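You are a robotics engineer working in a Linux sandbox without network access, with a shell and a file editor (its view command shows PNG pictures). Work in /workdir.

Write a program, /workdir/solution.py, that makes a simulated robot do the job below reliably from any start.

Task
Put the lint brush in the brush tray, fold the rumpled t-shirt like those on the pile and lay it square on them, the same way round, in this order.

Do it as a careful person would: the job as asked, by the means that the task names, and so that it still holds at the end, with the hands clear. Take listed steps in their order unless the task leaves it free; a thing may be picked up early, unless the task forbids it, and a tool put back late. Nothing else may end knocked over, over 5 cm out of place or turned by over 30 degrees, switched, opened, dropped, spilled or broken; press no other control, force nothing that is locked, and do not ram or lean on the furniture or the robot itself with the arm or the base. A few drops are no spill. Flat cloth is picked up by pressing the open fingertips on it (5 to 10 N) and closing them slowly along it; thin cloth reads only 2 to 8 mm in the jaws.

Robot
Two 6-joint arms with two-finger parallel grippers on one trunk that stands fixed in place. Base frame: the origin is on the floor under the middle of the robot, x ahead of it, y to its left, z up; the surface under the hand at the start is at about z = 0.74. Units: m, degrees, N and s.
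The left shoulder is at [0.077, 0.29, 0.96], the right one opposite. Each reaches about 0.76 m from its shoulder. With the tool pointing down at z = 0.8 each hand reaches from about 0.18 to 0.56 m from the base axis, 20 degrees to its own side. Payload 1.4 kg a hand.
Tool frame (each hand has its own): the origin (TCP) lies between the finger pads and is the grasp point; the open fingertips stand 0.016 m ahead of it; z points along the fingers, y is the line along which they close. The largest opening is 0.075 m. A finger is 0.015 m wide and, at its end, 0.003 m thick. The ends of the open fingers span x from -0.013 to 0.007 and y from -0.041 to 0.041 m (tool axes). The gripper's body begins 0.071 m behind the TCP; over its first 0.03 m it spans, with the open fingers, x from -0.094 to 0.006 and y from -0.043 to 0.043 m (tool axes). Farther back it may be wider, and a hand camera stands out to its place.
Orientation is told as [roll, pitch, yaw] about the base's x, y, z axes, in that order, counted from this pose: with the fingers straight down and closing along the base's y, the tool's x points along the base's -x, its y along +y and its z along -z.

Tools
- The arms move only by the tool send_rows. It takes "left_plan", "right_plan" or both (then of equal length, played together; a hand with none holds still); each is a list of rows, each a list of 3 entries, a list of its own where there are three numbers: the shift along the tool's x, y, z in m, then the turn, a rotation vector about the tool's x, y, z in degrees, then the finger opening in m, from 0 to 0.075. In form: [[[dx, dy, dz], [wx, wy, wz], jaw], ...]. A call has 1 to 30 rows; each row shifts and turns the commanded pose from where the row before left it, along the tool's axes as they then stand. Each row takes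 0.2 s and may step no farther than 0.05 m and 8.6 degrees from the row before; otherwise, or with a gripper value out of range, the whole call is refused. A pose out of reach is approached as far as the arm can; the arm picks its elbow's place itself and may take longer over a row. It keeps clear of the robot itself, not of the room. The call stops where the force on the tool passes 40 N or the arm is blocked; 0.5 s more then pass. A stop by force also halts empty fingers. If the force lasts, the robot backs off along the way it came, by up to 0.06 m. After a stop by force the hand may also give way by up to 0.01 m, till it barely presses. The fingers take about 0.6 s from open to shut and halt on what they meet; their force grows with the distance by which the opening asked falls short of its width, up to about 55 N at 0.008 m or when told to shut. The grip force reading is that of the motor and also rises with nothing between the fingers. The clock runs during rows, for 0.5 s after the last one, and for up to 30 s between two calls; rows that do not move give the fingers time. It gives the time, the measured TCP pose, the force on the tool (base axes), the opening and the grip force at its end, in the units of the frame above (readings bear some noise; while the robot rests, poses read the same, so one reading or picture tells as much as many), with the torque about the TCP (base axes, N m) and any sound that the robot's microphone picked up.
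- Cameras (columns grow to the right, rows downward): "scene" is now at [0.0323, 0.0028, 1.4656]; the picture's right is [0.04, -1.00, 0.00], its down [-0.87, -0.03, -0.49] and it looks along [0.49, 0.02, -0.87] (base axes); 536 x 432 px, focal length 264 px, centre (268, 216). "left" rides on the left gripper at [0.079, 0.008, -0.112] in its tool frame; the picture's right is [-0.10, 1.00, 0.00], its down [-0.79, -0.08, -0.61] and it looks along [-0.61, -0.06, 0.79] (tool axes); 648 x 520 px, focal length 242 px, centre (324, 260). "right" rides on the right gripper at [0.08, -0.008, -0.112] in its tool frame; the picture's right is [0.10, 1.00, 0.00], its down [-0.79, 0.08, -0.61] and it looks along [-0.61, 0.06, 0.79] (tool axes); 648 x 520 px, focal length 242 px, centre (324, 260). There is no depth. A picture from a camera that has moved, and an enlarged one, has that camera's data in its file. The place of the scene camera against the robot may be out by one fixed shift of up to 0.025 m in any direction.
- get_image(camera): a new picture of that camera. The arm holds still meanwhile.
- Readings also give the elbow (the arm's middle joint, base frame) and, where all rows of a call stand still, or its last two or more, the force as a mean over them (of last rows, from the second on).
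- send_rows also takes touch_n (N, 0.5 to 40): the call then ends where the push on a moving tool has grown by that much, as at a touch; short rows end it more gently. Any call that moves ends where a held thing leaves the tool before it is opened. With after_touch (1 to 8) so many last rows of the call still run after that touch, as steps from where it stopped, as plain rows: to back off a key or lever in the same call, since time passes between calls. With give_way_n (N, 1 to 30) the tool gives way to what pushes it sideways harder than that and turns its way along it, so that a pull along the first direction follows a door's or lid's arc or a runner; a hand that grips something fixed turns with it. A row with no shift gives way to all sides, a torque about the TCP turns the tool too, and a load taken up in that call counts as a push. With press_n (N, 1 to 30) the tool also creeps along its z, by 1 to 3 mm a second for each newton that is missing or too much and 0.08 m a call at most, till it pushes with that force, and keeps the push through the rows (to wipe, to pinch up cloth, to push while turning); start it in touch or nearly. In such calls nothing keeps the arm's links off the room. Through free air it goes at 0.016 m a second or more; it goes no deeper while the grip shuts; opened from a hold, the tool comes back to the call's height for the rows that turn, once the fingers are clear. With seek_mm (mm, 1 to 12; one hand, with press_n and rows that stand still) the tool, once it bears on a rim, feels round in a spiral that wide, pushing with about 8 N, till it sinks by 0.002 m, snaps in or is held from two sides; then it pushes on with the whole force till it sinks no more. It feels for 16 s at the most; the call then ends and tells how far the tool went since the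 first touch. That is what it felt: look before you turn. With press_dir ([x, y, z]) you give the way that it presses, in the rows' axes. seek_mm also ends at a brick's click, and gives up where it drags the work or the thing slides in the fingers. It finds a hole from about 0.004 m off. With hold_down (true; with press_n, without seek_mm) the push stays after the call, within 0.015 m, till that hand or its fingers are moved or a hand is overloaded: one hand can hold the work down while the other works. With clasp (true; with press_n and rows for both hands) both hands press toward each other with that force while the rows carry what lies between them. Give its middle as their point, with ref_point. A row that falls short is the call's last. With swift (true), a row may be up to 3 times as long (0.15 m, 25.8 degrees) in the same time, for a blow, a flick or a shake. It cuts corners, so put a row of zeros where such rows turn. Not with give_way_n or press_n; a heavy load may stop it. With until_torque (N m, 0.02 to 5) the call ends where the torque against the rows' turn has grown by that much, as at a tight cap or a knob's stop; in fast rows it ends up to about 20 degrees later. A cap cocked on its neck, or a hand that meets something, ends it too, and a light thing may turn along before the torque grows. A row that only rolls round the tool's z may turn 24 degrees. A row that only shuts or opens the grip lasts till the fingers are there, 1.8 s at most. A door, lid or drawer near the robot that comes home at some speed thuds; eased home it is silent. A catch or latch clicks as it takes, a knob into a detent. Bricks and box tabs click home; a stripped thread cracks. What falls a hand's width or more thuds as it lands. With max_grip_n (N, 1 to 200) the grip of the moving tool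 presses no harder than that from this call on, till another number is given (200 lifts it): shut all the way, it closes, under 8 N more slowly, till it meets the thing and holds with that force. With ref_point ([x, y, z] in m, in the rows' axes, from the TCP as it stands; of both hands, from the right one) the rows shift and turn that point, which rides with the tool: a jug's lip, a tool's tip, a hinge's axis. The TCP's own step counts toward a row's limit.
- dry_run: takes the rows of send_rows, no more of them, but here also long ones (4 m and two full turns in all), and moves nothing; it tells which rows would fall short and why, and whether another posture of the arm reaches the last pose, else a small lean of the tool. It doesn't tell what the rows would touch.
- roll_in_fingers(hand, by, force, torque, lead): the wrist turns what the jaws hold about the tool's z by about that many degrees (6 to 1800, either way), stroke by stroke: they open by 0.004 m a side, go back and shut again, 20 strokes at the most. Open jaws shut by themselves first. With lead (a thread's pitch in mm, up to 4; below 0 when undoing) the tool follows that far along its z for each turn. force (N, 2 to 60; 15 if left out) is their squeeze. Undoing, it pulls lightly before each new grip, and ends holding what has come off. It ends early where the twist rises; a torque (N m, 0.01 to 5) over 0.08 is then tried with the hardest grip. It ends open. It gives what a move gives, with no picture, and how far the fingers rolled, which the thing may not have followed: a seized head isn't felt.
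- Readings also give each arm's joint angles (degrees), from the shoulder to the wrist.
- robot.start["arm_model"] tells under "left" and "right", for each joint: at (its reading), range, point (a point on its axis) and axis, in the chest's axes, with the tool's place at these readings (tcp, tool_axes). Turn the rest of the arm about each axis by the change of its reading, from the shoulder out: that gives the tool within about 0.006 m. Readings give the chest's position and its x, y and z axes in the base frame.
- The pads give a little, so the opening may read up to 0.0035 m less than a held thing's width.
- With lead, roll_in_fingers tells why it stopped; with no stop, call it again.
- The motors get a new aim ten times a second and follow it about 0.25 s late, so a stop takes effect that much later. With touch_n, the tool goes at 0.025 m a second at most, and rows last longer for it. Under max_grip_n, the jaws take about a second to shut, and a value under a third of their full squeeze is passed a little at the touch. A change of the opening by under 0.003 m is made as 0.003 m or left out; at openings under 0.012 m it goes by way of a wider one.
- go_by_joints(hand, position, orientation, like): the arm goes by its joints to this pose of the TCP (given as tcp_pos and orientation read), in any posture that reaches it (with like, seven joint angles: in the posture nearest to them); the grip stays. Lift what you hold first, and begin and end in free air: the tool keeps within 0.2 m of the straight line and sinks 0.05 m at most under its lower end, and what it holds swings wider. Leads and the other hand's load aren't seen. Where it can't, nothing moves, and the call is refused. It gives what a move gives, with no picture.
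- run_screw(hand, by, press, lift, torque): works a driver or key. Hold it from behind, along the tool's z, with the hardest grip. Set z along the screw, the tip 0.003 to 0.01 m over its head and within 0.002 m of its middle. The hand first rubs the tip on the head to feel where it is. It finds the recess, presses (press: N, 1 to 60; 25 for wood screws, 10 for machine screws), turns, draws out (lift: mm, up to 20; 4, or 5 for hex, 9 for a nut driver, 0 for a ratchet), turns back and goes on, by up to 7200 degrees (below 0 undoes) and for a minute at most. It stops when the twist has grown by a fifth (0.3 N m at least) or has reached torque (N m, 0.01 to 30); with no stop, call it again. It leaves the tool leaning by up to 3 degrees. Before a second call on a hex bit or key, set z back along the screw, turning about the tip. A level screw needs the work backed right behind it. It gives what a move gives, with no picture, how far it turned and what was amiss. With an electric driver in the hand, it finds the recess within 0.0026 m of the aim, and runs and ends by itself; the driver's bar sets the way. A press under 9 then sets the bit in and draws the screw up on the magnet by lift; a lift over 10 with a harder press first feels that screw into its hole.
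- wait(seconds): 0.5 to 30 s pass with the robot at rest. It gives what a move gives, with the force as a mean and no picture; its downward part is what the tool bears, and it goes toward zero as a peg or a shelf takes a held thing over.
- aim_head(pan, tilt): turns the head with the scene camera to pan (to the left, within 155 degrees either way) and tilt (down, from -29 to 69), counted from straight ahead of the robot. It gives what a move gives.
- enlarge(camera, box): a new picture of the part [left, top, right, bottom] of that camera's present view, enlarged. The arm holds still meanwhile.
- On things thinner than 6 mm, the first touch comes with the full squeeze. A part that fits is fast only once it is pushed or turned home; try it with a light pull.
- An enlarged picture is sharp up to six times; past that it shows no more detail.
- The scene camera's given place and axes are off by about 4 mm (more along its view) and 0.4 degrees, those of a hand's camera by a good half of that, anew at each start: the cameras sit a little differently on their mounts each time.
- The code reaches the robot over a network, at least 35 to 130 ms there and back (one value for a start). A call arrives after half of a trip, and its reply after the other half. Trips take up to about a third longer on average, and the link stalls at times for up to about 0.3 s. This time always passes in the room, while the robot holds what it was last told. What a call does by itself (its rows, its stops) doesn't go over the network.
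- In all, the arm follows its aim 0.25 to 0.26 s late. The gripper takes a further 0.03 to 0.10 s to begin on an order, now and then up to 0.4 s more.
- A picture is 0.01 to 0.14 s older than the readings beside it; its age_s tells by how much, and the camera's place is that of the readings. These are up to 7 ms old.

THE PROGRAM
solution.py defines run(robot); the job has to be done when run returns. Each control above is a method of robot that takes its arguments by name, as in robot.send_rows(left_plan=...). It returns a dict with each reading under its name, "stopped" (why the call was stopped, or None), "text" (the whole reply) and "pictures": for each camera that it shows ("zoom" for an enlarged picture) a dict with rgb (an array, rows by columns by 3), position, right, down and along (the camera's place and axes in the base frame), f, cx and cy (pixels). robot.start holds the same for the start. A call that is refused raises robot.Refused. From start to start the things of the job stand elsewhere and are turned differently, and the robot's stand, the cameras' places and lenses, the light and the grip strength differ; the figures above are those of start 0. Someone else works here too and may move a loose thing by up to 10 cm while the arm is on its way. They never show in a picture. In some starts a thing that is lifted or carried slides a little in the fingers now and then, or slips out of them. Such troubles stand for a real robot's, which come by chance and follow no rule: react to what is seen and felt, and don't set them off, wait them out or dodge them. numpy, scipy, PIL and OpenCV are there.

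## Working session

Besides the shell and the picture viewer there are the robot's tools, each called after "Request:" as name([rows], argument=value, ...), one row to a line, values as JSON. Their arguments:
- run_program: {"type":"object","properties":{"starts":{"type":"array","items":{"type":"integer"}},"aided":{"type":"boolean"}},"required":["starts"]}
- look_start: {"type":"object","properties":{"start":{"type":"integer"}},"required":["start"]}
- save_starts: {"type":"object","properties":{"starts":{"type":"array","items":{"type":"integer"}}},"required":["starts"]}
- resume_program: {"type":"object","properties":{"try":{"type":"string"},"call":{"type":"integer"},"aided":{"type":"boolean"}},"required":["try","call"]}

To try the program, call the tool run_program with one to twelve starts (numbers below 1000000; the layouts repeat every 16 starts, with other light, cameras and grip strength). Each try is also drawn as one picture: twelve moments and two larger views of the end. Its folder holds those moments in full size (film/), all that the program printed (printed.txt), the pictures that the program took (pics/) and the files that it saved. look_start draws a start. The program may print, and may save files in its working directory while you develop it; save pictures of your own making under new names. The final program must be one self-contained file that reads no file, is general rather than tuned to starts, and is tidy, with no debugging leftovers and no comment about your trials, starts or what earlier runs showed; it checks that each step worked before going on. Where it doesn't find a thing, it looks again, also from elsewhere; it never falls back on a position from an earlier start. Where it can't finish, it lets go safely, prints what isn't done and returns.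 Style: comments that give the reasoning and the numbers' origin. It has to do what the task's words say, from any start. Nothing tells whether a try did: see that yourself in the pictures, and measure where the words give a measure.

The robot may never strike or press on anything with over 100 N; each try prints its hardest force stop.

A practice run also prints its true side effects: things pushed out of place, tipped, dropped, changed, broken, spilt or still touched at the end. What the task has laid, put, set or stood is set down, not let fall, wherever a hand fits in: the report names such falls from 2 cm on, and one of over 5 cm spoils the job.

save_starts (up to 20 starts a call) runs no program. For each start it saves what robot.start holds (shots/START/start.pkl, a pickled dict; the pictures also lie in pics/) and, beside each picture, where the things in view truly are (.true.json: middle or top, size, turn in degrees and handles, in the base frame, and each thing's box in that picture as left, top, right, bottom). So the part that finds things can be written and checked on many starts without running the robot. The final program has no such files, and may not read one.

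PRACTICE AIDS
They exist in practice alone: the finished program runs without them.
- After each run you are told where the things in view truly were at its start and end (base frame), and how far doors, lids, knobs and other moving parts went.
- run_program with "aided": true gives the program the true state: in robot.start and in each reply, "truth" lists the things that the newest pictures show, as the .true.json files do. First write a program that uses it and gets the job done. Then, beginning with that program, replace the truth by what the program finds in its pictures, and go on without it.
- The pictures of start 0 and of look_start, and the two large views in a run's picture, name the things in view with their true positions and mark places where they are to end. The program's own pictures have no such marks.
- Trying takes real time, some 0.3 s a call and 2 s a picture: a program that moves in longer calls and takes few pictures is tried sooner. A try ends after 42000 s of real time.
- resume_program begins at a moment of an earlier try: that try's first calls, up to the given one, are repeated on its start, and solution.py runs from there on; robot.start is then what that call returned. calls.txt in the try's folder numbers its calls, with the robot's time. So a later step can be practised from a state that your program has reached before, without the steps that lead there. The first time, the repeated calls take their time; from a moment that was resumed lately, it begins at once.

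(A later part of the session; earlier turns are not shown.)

```bash
cd /workdir && cat dev/core.py dev/motion.py
```

```text
import cv2
import numpy as np
from scipy.spatial.transform import Rotation

HANDS = ("left", "right")
TABLE = 0.74
TIP = 0.016
DOWN = np.diag([-1.0, 1.0, -1.0])
UP = np.array([0.0, 0.0, 1.0])


class Trouble(Exception):
    pass


def unit(v):
    v = np.asarray(v, float)
    return v / np.linalg.norm(v)


def heading(deg):
    return np.array([np.cos(np.radians(deg)), np.sin(np.radians(deg))])


def bearing(v):
    return float(np.degrees(np.arctan2(v[1], v[0])))


def wrap(deg, period=360.0):
    return (deg + period / 2) % period - period / 2


def at(xy, z):
    return np.array([xy[0], xy[1], z], float)


def spin(rotvec):
    return cv2.Rodrigues(np.asarray(rotvec, float))[0]


def tilt(lean, toward):
    """The turn that swings downward fingers by so many degrees toward a bearing."""
    dx, dy = heading(toward)
    return spin(np.radians(lean) * np.array([dy, -dx, 0.0]))


def attitude(yaw, lean=0.0, toward=0.0):
    """Fingers down, turned by yaw, then leaned so that they point toward a bearing."""
    return tilt(lean, toward) @ spin(np.radians(yaw) * UP) @ DOWN


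class Reach:
    """Closed-form joint angles of one arm, with its sizes taken from the robot's arm model."""

    def __init__(self, model, chest):
        point = np.array(model["point"]) + chest
        axes = np.array(model["tool_axes"]).T
        self.base = point[0, :2]
        self.shoulder = np.array([np.linalg.norm(point[1, :2] - self.base), point[1, 2]])
        self.upper = np.linalg.norm(point[3] - point[1])
        self.fore = np.linalg.norm(point[4] - point[3])
        wrist = point[6] + axes[:, 2] * ((point[5] - point[6]) @ axes[:, 2])
        self.neck = np.linalg.norm(wrist - point[4])
        self.tool = axes.T @ (np.array(model["tcp"]) + chest - wrist)
        self.limit = np.array(model["range"])[4:]
        self.bend0 = model["at"][4] - wrap(self._slope(point[4] - point[3]) - self._slope(wrist - point[4], point[4] - point[3]))

    @staticmethod
    def _slope(v, outward=None):
        outward = unit((v if outward is None else outward)[:2])
        return bearing([v[:2] @ outward, v[2]])

    def solve(self, p, R):
        """Stretch left in the arm (m) and the three wrist angles."""
        wrist = p - R @ self.tool
        out = at(unit(wrist[:2] - self.base), 0)
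        side = np.cross(UP, out)
        z = R[:, 2]
        u = unit([z @ out, z[2]])
        v = np.array([np.linalg.norm(wrist[:2] - self.base), wrist[2]]) - self.neck * u - self.shoulder
        d = np.linalg.norm(v)
        cos = (d * d + self.fore ** 2 - self.upper ** 2) / (2 * d * self.fore)
        fore = bearing(v) - np.degrees(np.arccos(np.clip(cos, -1, 1)))
        bend = wrap(fore - bearing(u) + self.bend0)
        swing = 90 + np.degrees(np.arcsin(np.clip(z @ side, -1, 1)))
        axis5 = -u[1] * out + u[0] * UP
        roll = np.degrees(np.arctan2(axis5 @ R[:, 1], -axis5 @ R[:, 0]))
        return self.upper + self.fore - d, np.array([bend, swing, roll]), d

    def slack(self, tip, R):
        """Stretch left in the arm with the fingertips at this pose; below zero it is out of reach."""
        slack, q, d = self.solve(tip - TIP * R[:, 2], R)
        inside = d > 0.13 and np.all(q > self.limit[:, 0] + 4) and np.all(q < self.limit[:, 1] - 4)
        return slack if inside else -1.0

    def toward(self, p):
        return bearing(p[:2] - self.base)

    def leaned(self, tip, R, lean):
        return tilt(lean, self.toward(tip)) @ R

    def lean(self, tip, R):
        """Least outward lean that reaches the pose with stretch to spare, else the best one."""
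        spare = np.clip(0.012 + 0.3 * (tip[2] - 0.82), 0.012, 0.045)
        best = -1.0, 0
        for lean in range(0, 121, 3):
            slack = self.slack(tip, self.leaned(tip, R, lean))
            if slack >= spare:
                return lean
            if slack > best[0] + 0.001:
                best = slack, lean
        return best[1]


# The hand as balls (x, y, z from the fingertips, radius): its camera, the gripper's body and the two ends of its rail.
HAND = np.array([[0.088, 0, -0.137, 0.026], [-0.018, 0, -0.066, 0.056], [-0.077, 0.03, -0.078, 0.033], [-0.077, -0.03, -0.078, 0.033]])
PLATFORM = np.array([0.152, 0.87])


def room(tip, R):
    """How far the hand stays from the platform that the arms stand on."""
    gap = np.maximum((tip + HAND[:, :3] @ R.T)[:, ::2] - PLATFORM, 0)
    return np.min(np.linalg.norm(gap, axis=1) - HAND[:, 3])


def project(pic, points):
    d = np.asarray(points, float) - pic["position"]
    depth = d @ pic["along"]
    return np.stack([pic["cx"] + pic["f"] * (d @ pic["right"]) / depth,
                     pic["cy"] + pic["f"] * (d @ pic["down"]) / depth], -1)


class Plan:
    """The scene picture redrawn as seen from straight above, for things at height z."""
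    CELL = 0.002

    def __init__(self, pic, z, area):
        self.pic, self.z, self.area = pic, z, area
        x0, x1, y0, y1 = area
        self.origin = np.array([x1, y1])
        rows, cols = np.mgrid[:round((x1 - x0) / self.CELL), :round((y1 - y0) / self.CELL)]
        self.xy = self.origin - self.CELL * np.stack([rows, cols], -1)
        uv = project(pic, np.dstack([self.xy, np.full(rows.shape, z)])).astype(np.float32) - 0.5
        h, w = pic["rgb"].shape[:2]
        self.seen = (uv[..., 0] >= 0) & (uv[..., 0] <= w - 1) & (uv[..., 1] >= 0) & (uv[..., 1] <= h - 1)
        self.rgb = cv2.remap(np.ascontiguousarray(pic["rgb"]), uv[..., 0], uv[..., 1], cv2.INTER_LINEAR)
        rgb = cv2.GaussianBlur(self.rgb.astype(np.float32), (0, 0), 0.8) + 4
        grey = rgb.mean(-1)
        table = np.median(rgb[self.seen & (grey >= np.percentile(grey[self.seen], 70))], axis=0)
        r, g, b = np.moveaxis(np.log(rgb / table), -1, 0)
        self.light = np.exp((r + g + b) / 3)
        self.blueness = b - r
        self.redness = r - (g + b) / 2
        self.blue = self.seen & (b - r > 0.28) & (b - g > 0.03)
        self.red = self.seen & (self.redness > 0.55)

    def cell(self, xy):
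        return (self.origin - np.asarray(xy)[..., :2]) / self.CELL

    def lift(self, xy, z):
        """Where a point drawn at xy really is if it lies at height z."""
        eye = np.asarray(self.pic["position"])
        return eye[:2] + (np.asarray(xy) - eye[:2]) * (eye[2] - z) / (eye[2] - self.z)


def disc(radius):
    n = 2 * round(radius / Plan.CELL) + 1
    return cv2.getStructuringElement(cv2.MORPH_ELLIPSE, (n, n))


def opened(mask, radius):
    return cv2.morphologyEx(mask.astype(np.uint8), cv2.MORPH_OPEN, disc(radius)) > 0


def closed(mask, radius):
    return cv2.morphologyEx(mask.astype(np.uint8), cv2.MORPH_CLOSE, disc(radius)) > 0


def grown(mask, radius):
    return cv2.dilate(mask.astype(np.uint8), disc(radius)) > 0


def blobs(mask, least):
    n, labels, stats, _ = cv2.connectedComponentsWithStats(mask.astype(np.uint8))
    order = np.argsort(-stats[1:, cv2.CC_STAT_AREA]) + 1
    return [labels == i for i in order if stats[i, cv2.CC_STAT_AREA] * Plan.CELL ** 2 >= least]


def filled(mask):
    contours, _ = cv2.findContours(mask.astype(np.uint8), cv2.RETR_EXTERNAL, cv2.CHAIN_APPROX_NONE)
    return cv2.drawContours(np.zeros(mask.shape, np.uint8), contours, -1, 1, -1) > 0


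def box_of(points):
    """Middle, bearing of the long side, length and width of the tightest rectangle."""
    middle, (a, b), angle = cv2.minAreaRect((points * 1000).astype(np.float32))
    if a < b:
        a, b, angle = b, a, angle + 90
    return np.array(middle) / 1000, wrap(angle, 180), a / 1000, b / 1000


BRUSH_TOP = 0.025
PAD_LENGTH = 0.091
PAD_TO_MIDDLE = 0.044


def find_pad(plan):
    """Middle, bearing and length of the brush's red pad, as drawn in the plan."""
    for pad in blobs(opened(plan.red, 0.004), 0.0008):
        centre, yaw, length, width = box_of(plan.xy[pad])
        if 0.06 < length < 0.16 and width < 0.085:
            return centre, yaw, length
    return None


def find_brush(plan):
    """Middle of the brush and the bearing from its handle to its head."""
    dark = plan.seen & (plan.light < 0.3) & ~plan.blue & ~plan.red
    pad = find_pad(plan)
    if pad:
        centre, yaw = plan.lift(pad[0], TABLE + BRUSH_TOP), pad[1]
        rel = plan.lift(plan.xy[dark], TABLE + BRUSH_TOP / 2) - centre
        along, beside = rel @ heading(yaw), np.abs(rel @ heading(yaw + 90))
        handle = along[(np.abs(along) > 0.06) & (np.abs(along) < 0.14) & (beside < 0.018)]
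        if len(handle) > 60:
            yaw = wrap(yaw + 180) if np.median(handle) > 0 else yaw
            return centre - PAD_TO_MIDDLE * heading(yaw), yaw
    # Pad down or on its side the brush is a dark bar, wider at the head.
    for blob in blobs(opened(closed(dark | plan.red, 0.004), 0.005), 0.003):
        points = plan.lift(plan.xy[blob], TABLE + BRUSH_TOP / 2)
        middle, yaw, length, width = box_of(points)
        if 0.16 < length < 0.23 and 0.025 < width < 0.075:
            return middle, yaw if (points.mean(0) - middle) @ heading(yaw) > 0 else wrap(yaw + 180)
    return None


TRAY_RIM = 0.024


def find_tray(plan):
    """Middle, bearing, length and width of the shallow grey tray."""
    around = cv2.GaussianBlur(cv2.dilate(cv2.medianBlur(plan.light, 5), np.ones((71, 71), np.uint8)), (0, 0), 10)
    dull = plan.seen & (plan.light < 0.72 * around) & ~grown(plan.blue, 0.004)
    for blob in blobs(opened(filled(closed(dull, 0.004)), 0.012), 0.015):
        middle, yaw, length, width = box_of(plan.lift(plan.xy[blob], TABLE + TRAY_RIM / 2))
        full = blob.sum() * Plan.CELL ** 2 / (length * width)
        if 0.2 < length < 0.34 and 0.08 < width < 0.18 and full > 0.8 and abs(np.median(plan.redness[blob])) < 0.4:
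            return middle, yaw, length, width
    return None
from core import *

OPEN = 0.075
WORK = (0.18, 0.94, -0.66, 0.49)
LEFTMOST = 0.457


class Grip:
    """A pinch astride an edge: one finger lands on the table, the other on the cloth."""

    def __init__(self, edge, inward, yaw, deep=0.012, opening=0.052, dip=0, lean=0):
        self.edge, self.inward, self.xy = edge, inward, edge + deep * inward
        self.yaw, self.opening, self.dip, self.lean = yaw, opening, dip, lean

    def spot(self, shift, R):
        """Where the hand goes and how wide it opens: next to the wall or the platform it stays back and opens wider."""
        xy = self.xy + shift
        if xy[1] + self.opening / 2 > LEFTMOST:
            return np.array([xy[0], LEFTMOST - self.opening / 2]), self.opening
        while room(at(xy, TABLE - 0.015), R) < 0.009:
            xy = xy + [0.001, 0]
        return xy, min(self.opening + 2 * max((xy - self.xy - shift) @ self.inward, 0), OPEN)


class Body:
    """The robot, moved by fingertip poses in the base frame."""

    def __init__(self, robot):
        self.robot = robot
        self.now = robot.start
        self.reach = {h: Reach(robot.start["arm_model"][h], robot.start["chest position"]) for h in HANDS}
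        self.aim = {h: self.pose(h) for h in HANDS}
        self.jaw = {h: min(OPEN, self.width(h)) for h in HANDS}
        self.shifts = [np.zeros(2)]
        self.touch = {}

    def pose(self, hand):
        R = Rotation.from_euler("xyz", self.now[hand + "_orientation"], degrees=True).as_matrix() @ DOWN
        return np.array(self.now[hand + "_tcp_pos"]) + TIP * R[:, 2], R

    def offset(self):
        """What the hands' cameras have found so far of the scene camera's error."""
        return np.median(self.shifts, axis=0)

    def width(self, hand):
        return self.now[hand + "_width"]

    def play(self, tracks, **options):
        count = len(next(iter(tracks.values())))
        for first in range(0, count, 30):
            plans = {}
            for hand, track in tracks.items():
                p, R = self.aim[hand]
                rows = []
                for p2, R2, jaw in track[first:first + 30]:
                    shift = R.T @ (p2 - p - TIP * (R2[:, 2] - R[:, 2]))
                    turn = Rotation.from_matrix(R.T @ R2).as_rotvec(degrees=True)
                    rows.append([shift.tolist(), turn.tolist(), float(np.clip(jaw, 0, OPEN))])
                    p, R = p2, R2
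                plans[hand + "_plan"] = rows
            self.now = self.robot.send_rows(**plans, **options)
            short = any("out of reach" in key for key in self.now)
            for hand, track in tracks.items():
                p, R, self.jaw[hand] = track[first:first + 30][-1]
                self.aim[hand] = self.pose(hand) if self.now["stopped"] or short else (p, R)
            if self.now["stopped"] or short:
                return False
        return True

    def tracks(self, ways, step):
        """Rows through each hand's waypoints (position, attitude, jaw; None keeps the value)."""
        last = {h: (*self.aim[h], self.jaw[h]) for h in ways}
        tracks = {h: [] for h in ways}
        for k in range(len(next(iter(ways.values())))):
            goal = {h: [old if new is None else new for new, old in zip(ways[h][k], last[h])] for h in ways}
            spins = {h: Rotation.from_matrix(last[h][1].T @ goal[h][1]).as_rotvec() for h in ways}
            size = step[k] if isinstance(step, list) else step
            n = max(max(np.linalg.norm(goal[h][0] - last[h][0]) / size, np.degrees(np.linalg.norm(spins[h])) / 8.4) for h in ways)
            n = max(1, int(np.ceil(n - 1e-6)))
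            for h in ways:
                p, R, jaw = last[h]
                tracks[h] += [(p + (goal[h][0] - p) * s, R @ spin(spins[h] * s), jaw + (goal[h][2] - jaw) * s)
                              for s in np.arange(1, n + 1) / n]
                last[h] = tracks[h][-1]
        return tracks

    def go(self, ways, step=0.045, rest=0, **options):
        """Move through waypoints, leaning the fingers outward wherever the reach asks for it."""
        tracks = self.tracks({h: way if isinstance(way, list) else [way] for h, way in ways.items()}, step)
        for h, track in tracks.items():
            reach = self.reach[h]
            leans = np.array([reach.lean(p, R) for p, R, _ in track])
            rows = np.arange(len(track))
            leans = (leans - 5 * np.abs(rows[:, None] - rows)).max(1)
            tracks[h] = [(p, reach.leaned(p, R, lean), jaw) for (p, R, jaw), lean in zip(track, leans)]
        return self.play({h: track + track[-1:] * rest for h, track in self.tracks(tracks, 0.047).items()}, **options)

    def must(self, ways, **how):
        if not self.go(ways, **how):
            raise Trouble(self.now["stopped"] or "a pose was out of reach")

    def settle(self, goals, within=0.003, tries=3):
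        """The soft joints stop short of the aim; shift the aim by what is missing."""
        for _ in range(tries):
            miss = {h: goal - self.pose(h)[0] for h, goal in goals.items()}
            miss = {h: m for h, m in miss.items() if np.abs(m).max() >= within}
            if not miss or not self.play({h: [(self.aim[h][0] + np.clip(0.8 * m, -0.015, 0.015), self.aim[h][1], self.jaw[h])] for h, m in miss.items()}):
                break

    def jaws(self, hands, openings, **options):
        return self.play({h: [(*self.aim[h], jaw) for jaw in openings] for h in hands}, **options)

    def park(self, hands=HANDS):
        homes = {"left": (np.array([0.2, 0.33, 1.005]), attitude(0, 15), OPEN),
                 "right": (np.array([0.18, -0.48, 0.985]), attitude(-50, 10, -50), OPEN)}
        self.go({h: [(homes[h][0] + [0.1, 0, -0.02], *homes[h][1:]), homes[h]] for h in hands})

    def give_up_hold(self):
        """Lower whatever is still held, let go and draw both hands back."""
        holding = [h for h in HANDS if self.jaw[h] < 0.005 and self.width(h) > 0.001]
        if holding:
            self.go({h: (at(np.maximum(self.aim[h][0][:2], [0.27, -1]), TABLE + 0.012), None, None) for h in holding}, step=0.02)
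        self.jaws(HANDS, [0.045])
        low = [h for h in HANDS if self.aim[h][0][2] < 0.9]
        if low:
            self.go({h: (at(np.maximum(self.aim[h][0][:2], [0.27, -1]), 0.91), None, None) for h in low})
        for h in sorted(HANDS, key=lambda h: abs(self.aim[h][0][1] - self.reach[h].base[1])):
            self.park([h])

    def face_table(self):
        self.now = self.robot.aim_head(pan=-3, tilt=57)
        self.view = self.robot.get_image(camera="scene")["pictures"]["scene"]

    def look(self, area=WORK):
        """Plan of the table from an enlarged scene picture that just covers it."""
        corners = [(x, y, TABLE) for x in area[:2] for y in area[2:]]
        uv = project(self.view, corners)
        h, w = self.view["rgb"].shape[:2]
        box = np.r_[np.clip(uv.min(0) - 4, 0, [w, h]), np.clip(uv.max(0) + 4, 0, [w, h])]
        pic = self.robot.enlarge(camera="scene", box=[int(v) for v in box])["pictures"]["zoom"]
        return Plan(dict(pic, position=pic["position"] + np.array([0.004, 0.001, -0.013])), TABLE + 0.005, area)

    def glance(self, hand, xy, z=TABLE + 0.005, size=0.12):
        pic = self.robot.get_image(camera=hand)["pictures"][hand]
        return Plan(pic, z, (xy[0] - size, xy[0] + size, xy[1] - size, xy[1] + size))

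    def level(self, hand, xy, grip, surface=TABLE):
        """An attitude that reaches the spot and leans only about the closing line, but for the outer finger's dip."""
        reach = self.reach[hand]
        outward = 1 if abs(wrap(grip.yaw - reach.toward(xy))) < 90 else -1
        options = [tilt(grip.dip, bearing(grip.inward)) @ attitude(grip.yaw, outward * lean, grip.yaw) for lean in sorted(range(grip.lean or -30, 57, 2), key=abs)]
        score = [min(reach.slack(at(xy, surface + 0.05), R) - 0.014, reach.slack(at(xy, surface), R) - 0.008,
                     room(at(xy, surface - 0.015), R) - 0.012, 0) for R in options]
        return options[int(np.argmax(score))]

    def hover(self, grips, z=TABLE + 0.045):
        """Bring the hands over their spots, well clear of the platform that the arms stand on."""
        ways = {}
        for h, (xy, R, opening) in grips.items():
            p = self.aim[h][0]
            ways[h] = [(np.array([max(p[0], 0.3, xy[0] - 0.05), p[1], min(p[2], 0.95)]), None, opening),
                       (np.array([max(xy[0] - 0.01, 0.25), xy[1] + 0.13 * (self.reach[h].base[1] - xy[1]), z + 0.05]), R, None), (at(xy, z), R, None)]
        self.must(ways)

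    def pinch(self, spots, surface=TABLE, force=6, openings={}):
        """Press the hovering, open fingertips on the cloth and close them. Returns the hands that got nothing."""
        above = {}
        for h, xy in spots.items():
            R = self.aim[h][1]
            above[h] = at(xy - 0.025 * R[:2, 2], surface + 0.022 + abs(R[2, 1]) * self.jaw[h] / 2)
        self.play(self.tracks({h: [(above[h] + self.aim[h][0] - self.pose(h)[0], None, openings.get(h))] for h in spots}, 0.03))
        self.settle(above, tries=2)
        self.play(self.tracks({h: [(self.aim[h][0] - 0.024 * UP, None, None)] for h in spots}, 0.013))
        pressed = self.press_shut(list(spots), surface, force)
        return [h for h in spots if not pressed or not 0.001 < self.width(h) < 0.025]

    def press_shut(self, hands, surface, force, lift=0.07):
        """Press the open fingertips down, close them slowly and lift."""
        down = unit(sum(-self.aim[h][1][2] for h in hands))
        shut = [0, 0, 0, 0, 0.3, 0.55, 0.8, 1, 1, 1]
        pressed = self.play({h: [(self.aim[h][0] - 0.0002 * (i + 1) * UP, self.aim[h][1], 0 if s == 1 else self.jaw[h] + s / 0.8 * (0.014 - self.jaw[h]))
                                 for i, s in enumerate(shut)] for h in hands}, press_n=force, press_dir=down.tolist(), max_grip_n=35)
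        self.touch.update({h: self.pose(h)[0] for h in hands})
        self.play(self.tracks({h: [(self.aim[h][0] + lift * UP, None, 0)] for h in hands}, 0.035))
        low = [h for h in hands if self.pose(h)[0][2] < self.touch[h][2] + 0.012]
        if low:
            self.play({h: [(self.aim[h][0] + 0.03 * UP, self.aim[h][1], 0)] for h in low})
        for h in hands:
            p, R = self.aim[h]
            crept = R @ down
            self.aim[h] = p + crept * (self.pose(h)[0][2] + 0.003 - p[2]) / crept[2], R
        return pressed

    def release(self, sweeps, opening=0.025):
        """Open, brush the edge that stood in the jaws flat by the given sweep, and draw back."""
        ways = {}
        for h, sweep in sweeps.items():
            p, R = self.aim[h]
            away = unit(UP - R[:, 2])
            swept = p + at(sweep, 0.002)
            ways[h] = [(p + 0.0005 * UP, R, opening), (p + 0.001 * UP, R, opening), (swept, R, opening),
                       (swept + 0.04 * away, R, opening), (swept + 0.09 * away, R, opening)]
        self.go(ways, step=[0.02, 0.02, 0.012, 0.02, 0.045])
```

```bash
cd /workdir && cat dev/shape.py dev/cloth.py
```

```text
from brush import *

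PILE_TOP = TABLE + 0.04
X, Y = np.array([1.0, 0.0]), np.array([0.0, 1.0])


def outline(plan, mask):
    contours, _ = cv2.findContours(mask.astype(np.uint8), cv2.RETR_EXTERNAL, cv2.CHAIN_APPROX_NONE)
    c = max(contours, key=len)[:, 0]
    return plan.xy[c[:, 1], c[:, 0]]


def find_pile(plan):
    parts = blobs(opened(filled(plan.blue), 0.008), 0.04)
    def fullness(blob):
        _, _, a, b = box_of(plan.xy[blob])
        return blob.sum() * Plan.CELL ** 2 / (a * b)
    return max(parts, key=fullness)


def shirt_mask(plan, pile):
    return filled(blobs(opened(closed(plan.blue, 0.002) & ~grown(pile, 0.006), 0.004), 0.02)[0])


def find_collar(edge, toward):
    """The two collar points: ends of the hull's side that spans the neck hollow."""
    hull = np.sort(cv2.convexHull(np.round(edge * 1000).astype(np.int32), returnPoints=False)[:, 0])
    centre = edge.mean(0)
    best = None
    for i, j in zip(hull, np.roll(hull, -1)):
        a, b = edge[i], edge[j]
        span = np.linalg.norm(b - a)
        if not 0.12 < span < 0.21:
            continue
        out = unit([b[1] - a[1], a[0] - b[0]])
        out *= np.sign(out @ (a - centre))
        between = edge[i:j] if i < j else np.r_[edge[i:], edge[:j]]
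        depth = ((a - between) @ out).max()
        if 0.008 < depth < 0.05 and out @ toward > 0.7 and (best is None or out @ toward > best[0]):
            best = out @ toward, a, b, out
    return best and best[1:]


def ends_of_line(plan, mask, point, direction):
    s = np.arange(-0.8, 0.8, 0.001)
    pts = point + s[:, None] * direction
    rc = np.round(plan.cell(pts)).astype(int)
    ok = (rc >= 0).all(1) & (rc < mask.shape).all(1)
    inside = pts[ok][mask[rc[ok, 0], rc[ok, 1]]]
    return inside[0], inside[-1]


def fit_line(points):
    vx, vy, x, y = cv2.fitLine(points.astype(np.float32) * 1000, cv2.DIST_HUBER, 2, 0.01, 0.01)[:, 0]
    return np.array([x, y]) / 1000, np.array([vx, vy], float)


def walk(edge, start, end):
    """The outline from one of its points to another, the short way round."""
    n = len(edge)
    step = 1 if (end - start) % n < n / 2 else -1
    return edge[(start + step * np.arange((step * (end - start)) % n + 1)) % n]


def peaks(edge, reach=12):
    """How far each point of the outline stands out from the chord between its neighbours."""
    before, after = np.roll(edge, reach, 0), np.roll(edge, -reach, 0)
    chord = after - before
    normal = np.c_[chord[:, 1], -chord[:, 0]] / np.maximum(np.linalg.norm(chord, axis=1), 1e-6)[:, None]
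    normal *= np.sign(np.sum(normal * (edge - edge.mean(0))))
    return np.sum((edge - before) * normal, 1)


def side_line(plan, mask, ys, end):
    point, axis = fit_line(np.array([ends_of_line(plan, mask, y * Y, X)[end] for y in ys]))
    return point, axis * np.sign(axis[1])


class FarSide:
    """The far side of a shirt that lies across the table with its hem at the left."""

    def __init__(self, plan, mask):
        self.edge = edge = outline(plan, mask)
        self.corner = edge[np.argmax(edge @ [0.8, 1])]
        self.point, self.axis = side_line(plan, mask, self.corner[1] - np.linspace(0.04, 0.32, 25), 1)
        self.across = np.array([self.axis[1], -self.axis[0]])
        inward, up = (self.point - edge) @ self.across, (self.corner - edge) @ self.axis
        tip = int(np.argmax(0.5 * up - inward))
        sharp = peaks(edge)
        collar = int(np.argmax(np.where((inward > 0.11) & (inward < 0.23) & (up > 0.5), sharp + 0.1 * up - 0.02 * inward, -1)))
        self.top = walk(edge, collar, tip)
        self.tip, self.collar = edge[tip], edge[collar]
        self.sharp, self.inward, self.length = sharp[collar], inward[collar], up[collar]

    def shoulder(self, inward):
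        """The point of the shoulder's edge that lies so far inside the side seam."""
        return self.top[np.argmin(np.abs((self.point - self.top) @ self.across - inward))]


def sight(plan, near, pile, guess):
    """The shift that carries the scene camera's plan onto a hand camera's plan of the same cloth."""
    rgb = cv2.GaussianBlur(near.rgb.astype(np.float32), (0, 0), 0.8) + 4
    colour, grey = np.log(rgb[..., 2] / rgb[..., 0]), rgb.mean(-1)
    table = near.seen & (near.xy[..., 0] - guess[0] > 0.18)
    cloth = colour > np.mean(np.percentile(colour[table], [6, 94]))
    finger = ~cloth & (grey < 0.42 * np.percentile(grey[table & ~cloth], 90))
    middle = near.xy.mean((0, 1))
    weight = np.exp(-0.5 * np.sum((near.xy - middle) ** 2, -1) / 0.06 ** 2) * ~grown(opened(finger, 0.002) | ~table, 0.004)
    for z in (TABLE, PILE_TOP):
        weight *= ~pile.covers(near.lift(near.xy, z) - guess, 0.012)
    n = 20
    row, col = np.round(plan.cell(near.origin - guess)).astype(int)
    pad = 200
    known = np.pad(plan.blue, pad)[pad + row - n:pad + row + cloth.shape[0] + n, pad + col - n:pad + col + cloth.shape[1] + n]
    wrong = cv2.matchTemplate(known.astype(np.float32), (weight * (1 - 2 * cloth)).astype(np.float32), cv2.TM_CCORR) + np.sum(weight * cloth)
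    shifts = near.origin - plan.origin + Plan.CELL * (np.moveaxis(np.mgrid[-n:n + 1, -n:n + 1], 0, -1) + [row, col])
    cost = wrong * Plan.CELL ** 2 + 0.4 * np.sum((shifts - guess) ** 2, -1)
    best = np.unravel_index(np.argmin(cost), cost.shape)
    return shifts[best], wrong[best] / weight.sum()


class Pile:
    def __init__(self, plan):
        self.mask = find_pile(plan)
        self.edge = plan.lift(outline(plan, self.mask), PILE_TOP - 0.008)
        self.middle, self.yaw, self.length, self.width = box_of(self.edge)

    def covers(self, xy, margin=0.0):
        rel = xy - self.middle
        return (np.abs(rel @ heading(self.yaw)) < self.length / 2 + margin) & (np.abs(rel @ heading(self.yaw + 90)) < self.width / 2 + margin)
from shape import *

LENGTH, BODY, WIDTH = 0.677, 0.5, 0.286
FLAP = (BODY - WIDTH) / 2


def take(body, plan, pile, grips, surface=TABLE, force=6):
    """Each hand checks its spot with its own camera, then pinches."""
    todo, spots, openings = list(grips), {}, {}
    for attempt in range(3):
        over = {}
        for h in todo:
            R = body.level(h, np.maximum(grips[h].xy + body.offset(), [0.235, -1]), grips[h], surface)
            xy, opening = grips[h].spot(body.offset(), R)
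            over[h] = xy, R, opening
        if attempt:
            body.must({h: (at(xy, surface + 0.05), R, opening) for h, (xy, R, opening) in over.items()})
        else:
            body.hover(over, surface + 0.05)
        for h in todo:
            shift, wrong = sight(plan, body.glance(h, over[h][0], plan.z), pile, body.offset())
            body.robot.log('sight', h, grips[h].xy.round(3), shift.round(3), round(wrong, 3))
            if not attempt and wrong < 0.04 and over[h][1][2, 2] < -0.93:
                body.shifts.append(shift)
            if wrong > 0.08:
                shift = body.offset()
            spots[h], openings[h] = grips[h].spot(shift, over[h][1])
        todo = body.pinch({h: spots[h] for h in todo}, surface, force + 2 * attempt, openings)
        if not todo:
            return spots
    raise Trouble("the fingers got no cloth")


class Line:
    """The shirt held along y between both hands, as on a clothes line."""

    def __init__(self, body, span, yaws, left=0.412):
        self.body, self.span, self.yaws, self.left = body, span, yaws, left

    def move(self, path, step=0.04, rest=0, **how):
        """path: x, z and how much shorter than the taut span the line is there."""
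        ways = {h: [] for h in HANDS}
        for x, z, ease in path:
            pitch = np.clip(220 * (z - 0.95), 0, 75) - np.clip(200 * (0.34 - x), 0, 20)
            for h, y in (("left", self.left), ("right", self.left - self.span + ease)):
                ways[h].append((np.array([x, y, z]), tilt(pitch, 0) @ attitude(self.yaws[h]), None))
        self.last = path[-1]
        self.body.must(ways, step=step, rest=rest, **how)

    def measured(self):
        return self.body.pose("left")[0][1] - self.body.pose("right")[0][1]

    def tighten(self, lag):
        """Draw the hands apart till the cloth holds them back by this much more than the joints' friction does."""
        free = self.span - self.measured()
        for _ in range(7):
            self.span += 0.02
            self.move([self.last], step=0.02, rest=1)
            held = self.span - self.measured() - free
            self.body.robot.log('span', round(self.span, 3), round(free, 3), round(held, 3))
            if held > lag - 0.004:
                break
        self.span += lag - held


def lay(body, line, lag=0.018, near=0.252, out=0.7, mid=0.63, top=1.32):
    line.move([(0.52, top - 0.05, 0.03), (0.52, top, 0)], rest=1)
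    line.tighten(lag)
    body.robot.get_image(camera="scene")
    line.move([(0.5, top + 0.01, 0), (out, top - 0.02, 0), (mid, 1.13, 0.005), (near + 0.09, 0.85, lag), (near, 0.785, lag + 0.015), (near, 0.752, lag + 0.02)],
              step=[0.02, 0.047, 0.047, 0.04, 0.03, 0.02])
    body.release({"left": 0.008 * Y, "right": -0.008 * Y})
    body.park()


def spread(body, pile, from_tip=0.19, inset=0.012, hem_in=0.06, band_yaw=125, **how):
    plan = body.look()
    plan = Plan(plan.pic, TABLE + 0.025, plan.area)
    mask = shirt_mask(plan, pile.mask)
    edge = outline(plan, mask)
    tip = edge[np.argmax(edge @ [0.6, 1])]
    shoulder = ends_of_line(plan, mask, tip - from_tip * Y, X)[1] - inset * X
    for attempt in range(3):
        spot = shoulder + body.offset() - 0.015 * attempt * X
        R = attitude(band_yaw)
        body.hover({"right": (spot, R, 0.055)}, TABLE + 0.06)
        body.glance("right", spot)
        if not body.pinch({"right": spot}, force=4):
            break
    else:
        raise Trouble("the fingers got no cloth")
    body.must({"right": [(at(shoulder + [0.02, 0.0], 0.83), None, None), (np.array([0.6, -0.13, 0.87]), attitude(band_yaw * 0.8), None)]})
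    plan = body.look()
    mask = shirt_mask(plan, pile.mask)
    edge = outline(plan, mask)
    corner = edge[np.argmax(edge @ [-1, 1])]
    hem = ends_of_line(plan, mask, corner - hem_in * Y, X)[0]
    take(body, plan, pile, {"left": Grip(hem, X, 50, 0.008, 0.05, dip=3)})
    line = Line(body, 0.55, {"left": -20, "right": -75 if band_yaw < 60 else 10})
    body.must({"left": (np.array([0.38, 0.3, 0.95]), attitude(15), None), "right": (np.array([0.56, -0.14, 0.97]), attitude(line.yaws["right"]), None)})
    lay(body, line, **how)


def turn_over(body, pile, right_yaw=15, line_yaws=(-20, 50), **how):
    plan = body.look()
    mask = shirt_mask(plan, pile.mask)
    side = FarSide(plan, mask)
    if side.sharp > 0.009 and 0.13 < side.inward < 0.225:
        shoulder = side.top[np.argmin(np.abs(np.linalg.norm(side.top - side.collar, axis=1) - 0.084))]
    else:
        shoulder = side.shoulder(0.09)
    hem = ends_of_line(plan, mask, side.corner - 0.088 * side.across, side.axis)[1]
    turned = bearing(side.across)
    body.robot.log('turn', 'area', round(mask.sum() * Plan.CELL ** 2, 4), side.collar, *np.round([side.sharp, side.inward, side.length, turned], 3), hem, shoulder)
    take(body, plan, pile, {"left": Grip(hem, -side.axis, min(turned, 0) - 14, dip=3), "right": Grip(shoulder, side.axis, turned + right_yaw, 0.009, 0.046)})
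    line = Line(body, min(np.linalg.norm(hem - shoulder) - 0.045, 0.6), dict(zip(HANDS, line_yaws)))
    line.move([(0.53, 0.93, 0.01)])
    lay(body, line, **how)


def arch(start, end, tuck, bulge=0.25, count=8):
    """Path of a folded edge: it hangs straight down from the fingers while the cloth peels off and settles."""
    half = np.linalg.norm(end - start) / 2 + tuck
    path = []
    for t in np.linspace(-1, 1, count + 1)[1:]:
        q = np.array([t, 1 - abs(t)])
        q += bulge * (unit(q) - q)
        path.append(at((start + end) / 2 + q[0] * (end - start) / 2, TABLE + 0.01 + 0.005 * (t + 1) + 0.92 * half * q[1]))
    return path


def fold_far(body, pile, width=0.28, bulge=0.25, slack=0.002):
    plan = body.look()
    mask = shirt_mask(plan, pile.mask)
    edge = outline(plan, mask)
    low, high = np.percentile(edge[:, 1], [1, 99])
    point, axis = side_line(plan, mask, np.linspace(low + 0.06, high - 0.05, 25), 0)
    across = np.array([axis[1], -axis[0]])
    collar = find_collar(edge, -axis)
    corner, tip = (edge[np.argmax(edge @ d)] for d in (across + axis, across - 0.5 * axis))
    top = walk(edge, int(np.argmax(edge @ (across - 0.5 * axis))), int(np.argmax(edge @ -axis)))
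    top = top[np.linalg.norm(top - tip, axis=1) > 0.022]
    top = top[top[:, 0] < 0.69]
    body.robot.log('far', point.round(3), round(bearing(axis), 1), 'collar', collar and [round((c - point) @ across, 3) for c in collar[:2]], 'corner', corner, 'tip', tip, top[0])
    grips = {"left": Grip(corner - 0.016 * across, -axis, 5, 0.008, 0.045), "right": Grip(top[0], axis, 22, 0.006, 0.04)}
    spots = take(body, plan, pile, grips)
    ways, sweeps = {}, {}
    for h, out in (("left", axis), ("right", -axis)):
        beyond = (grips[h].xy - point) @ across - width - 0.004
        end = spots[h] - 2 * beyond * across - slack * out
        ways[h] = [(p, tilt(15 * (1 - k / 3.5), 0) @ attitude(grips[h].yaw * (1 - k / 7)), None) for k, p in enumerate(arch(spots[h], end, 0, bulge))]
        sweeps[h] = -0.015 * across
    body.must({h: way[1:] for h, way in ways.items()}, step=0.025)
    body.release(sweeps)
    body.park()


def strip_of(plan, mask):
    edge = outline(plan, mask)
    low, high = np.percentile(edge[:, 1], [1, 99])
    ys = np.linspace(low + 0.05, high - 0.04, 25)
    (near, a), (far, b) = side_line(plan, mask, ys, 0), side_line(plan, mask, ys, 1)
    axis = unit(a + b)
    return edge, (near, a), (far, b), axis, np.array([axis[1], -axis[0]])


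def pleat(body, pile, grip_y=0.24, hem_y=0.135):
    """Draw the hem into the right hand's reach; the slack goes into a loose pleat."""
    plan = body.look()
    mask = shirt_mask(plan, pile.mask)
    edge, near, far, axis, across = strip_of(plan, mask)
    sides = ends_of_line(plan, mask, near[0] + (grip_y - near[0][1]) * near[1], across)
    middle = (sides[0] + sides[1]) / 2
    collar, hem = ends_of_line(plan, mask, middle, axis)
    body.robot.log('strip', round(bearing(near[1]), 1), round(bearing(far[1]), 1), round((far[0] - near[0]) @ across, 3), collar, hem)
    grips = {"left": Grip(sides[1], -across, bearing(across) - 90, dip=5), "right": Grip(sides[0] - 0.07 * near[1], across, bearing(across) + 90, dip=5, lean=26)}
    spots = take(body, plan, pile, grips)
    draw = hem[1] - hem_y
    turns = {h: body.aim[h][1] for h in HANDS}
    body.must({h: [(at(spots[h] - part * draw * axis, z), turns[h], None) for part, z in ((0.15, 0.815), (0.4, 0.84), (0.75, 0.83), (1, 0.79), (1, 0.775))] for h in HANDS}, step=0.03)
    body.release({"left": 0.008 * across, "right": -0.008 * across})
    body.park()
    return collar, axis, (hem - collar) @ axis


def fold_hem(body, pile, strip, short=0.033, inside=0.038, pull=0.07):
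    collar, axis, length = strip
    across = np.array([axis[1], -axis[0]])
    plan = body.look()
    mask = shirt_mask(plan, pile.mask)
    edge = outline(plan, mask)
    corners = {h: edge[np.argmax(edge @ (axis + sign * 0.7 * across))] for h, sign in (("left", 1), ("right", -1))}
    along = unit(corners["left"] - corners["right"])
    inward = np.array([along[1], -along[0]])
    ends = {h: ends_of_line(plan, mask, corners[h] + sign * inside * along, -inward)[1] for h, sign in (("left", -1), ("right", 1))}
    body.robot.log('hem', corners, ends)
    spots = take(body, plan, pile, {"right": Grip(ends["right"], inward, bearing(along), 0.014, 0.055, dip=3)})
    body.must({"right": (None, tilt(42, 90) @ tilt(8, 180) @ attitude(25), None)})
    spots.update(take(body, plan, pile, {"left": Grip(ends["left"], inward, bearing(along) - 10, 0.014, 0.055, dip=4)}))
    span = np.linalg.norm(spots["left"] - spots["right"]) + 0.002
    base = collar + body.offset()

    def go(stops, step, move=body.must, **how):
        move({h: [(at(base + up * axis + sign * span / 2 * across, z), tilt(lean, 90) @ tilt(back, 180) @ attitude(35) if h == "right" else attitude(-30, 25, -90), None)
                       for up, z, lean, back in stops] for h, sign in (("left", 1), ("right", -1))}, step=step, **how)

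    land = short + 0.036
    half = (length - short) / 2
    fold = short + half
    go([(fold + 0.01, 0.87, 42, 8), (fold + 0.04, 1.0, 45, 0), (fold + 0.05, TABLE + half + pull, 50, 0)], 0.035, body.go)
    body.robot.get_image(camera="scene")
    go([(fold + 0.015, TABLE + half - 0.01, 45, 0), (fold - 0.45 * half, TABLE + 0.7 * half, 30, 0), (land + 0.03, TABLE + 0.1, 10, 8), (land, TABLE + 0.055, 5, 10), (land, TABLE + 0.025, 5, 10)], [0.03, 0.035, 0.035, 0.025, 0.02])
    body.release({h: -0.025 * axis for h in HANDS})
    body.park()


def stack(body, pile, below=0.048):
    plan = body.look()
    plan = Plan(plan.pic, TABLE + 0.008, plan.area)
    mask = shirt_mask(plan, pile.mask)
    edge, near, far, axis, across = strip_of(plan, mask)
    shoulder = ends_of_line(plan, mask, near[0] + 0.02 * across, axis)[0]
    side = ends_of_line(plan, mask, shoulder + below * axis, across)[0]
    top = ends_of_line(plan, mask, far[0] - 0.035 * across, axis)[0]
    grips = {"left": Grip(side, across, bearing(across) - 85, 0.014, 0.056, dip=6), "right": Grip(top, axis, bearing(across) + 5, 0.027, 0.075, dip=6)}
    body.robot.log('packet', round(bearing(axis), 1), round((far[0] - near[0]) @ across, 3), round(np.ptp(edge @ axis), 3), side, top)
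    spots = take(body, plan, pile, {"left": grips["left"]})
    body.must({"left": (None, tilt(42, -90) @ attitude(-80), None)})
    spots.update(take(body, plan, pile, {"right": grips["right"]}))
    # Where the gripped points belong: the packet turned over and laid on the pile, middle on middle.
    middle = (edge @ across).mean() * across + ((edge @ axis).max() + (edge @ axis).min()) / 2 * axis
    ahead = heading(wrap(pile.yaw, 180))
    left = np.array([-ahead[1], ahead[0]])
    goals = {h: pile.middle + body.offset() - ((g.xy - middle) @ axis) * ahead - ((g.xy - middle) @ across) * left for h, g in grips.items()}
    hang = (edge @ axis).max() - np.mean([g.xy @ axis for g in grips.values()])
    carry(body, spots, goals, hang, ahead)


def carry(body, spots, goals, hang, ahead):
    span = np.linalg.norm(spots["right"] - spots["left"]) - 0.004
    mid = (spots["left"] + spots["right"]) / 2
    first = bearing(spots["right"] - spots["left"])
    end = (goals["left"] + goals["right"]) / 2
    last = bearing(goals["right"] - goals["left"])
    body.robot.log('carry', spots, goals, round(hang, 3))

    def go(stops, step, **how):
        ways = {h: [] for h in HANDS}
        for xy, z, turn, left_yaw, right_yaw in stops:
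            ways["left"].append((at(xy - span / 2 * heading(turn), z), tilt(42, -90) @ attitude(left_yaw), None))
            ways["right"].append((at(xy + span / 2 * heading(turn), z), attitude(right_yaw), None))
        body.must(ways, step=step, **how)

    high = PILE_TOP + hang + 0.035
    near = end - (hang - 0.01) * ahead
    go([(mid + [0, 0.03], 0.88, first, -70, 5), (mid + [0, 0.1], 1.03, first, -35, 0), (mid + [0, 0.08], high, first, -10, 0)], 0.035)
    body.robot.get_image(camera="scene")
    go([(np.array([0.33, -0.26]), high, -45, -10, -45), (end * [0, 1] + [0.3, 0], high, last, 0, -85), (near, high, last, 0, -85)], 0.03, rest=2)
    body.robot.get_image(camera="scene")
    body.robot.get_image(camera="right")
    go([(near, high - 0.03, last, 0, -85), (near + 0.04 * ahead, high - 0.07, last, 0, -85), (end - 0.04 * ahead, PILE_TOP + 0.1, last, 5, -85),
        (end, PILE_TOP + 0.06, last, 5, -85), (end, PILE_TOP + 0.03, last, 5, -85)], 0.025)
    body.robot.get_image(camera="scene")
    body.robot.get_image(camera="right")
    body.release({"left": 0.03 * heading(126), "right": 0.04 * ahead}, opening=0.03)
    body.go({"left": (np.array([0.3, 0.0, 0.98]), attitude(-45), None)})
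    body.park()
```

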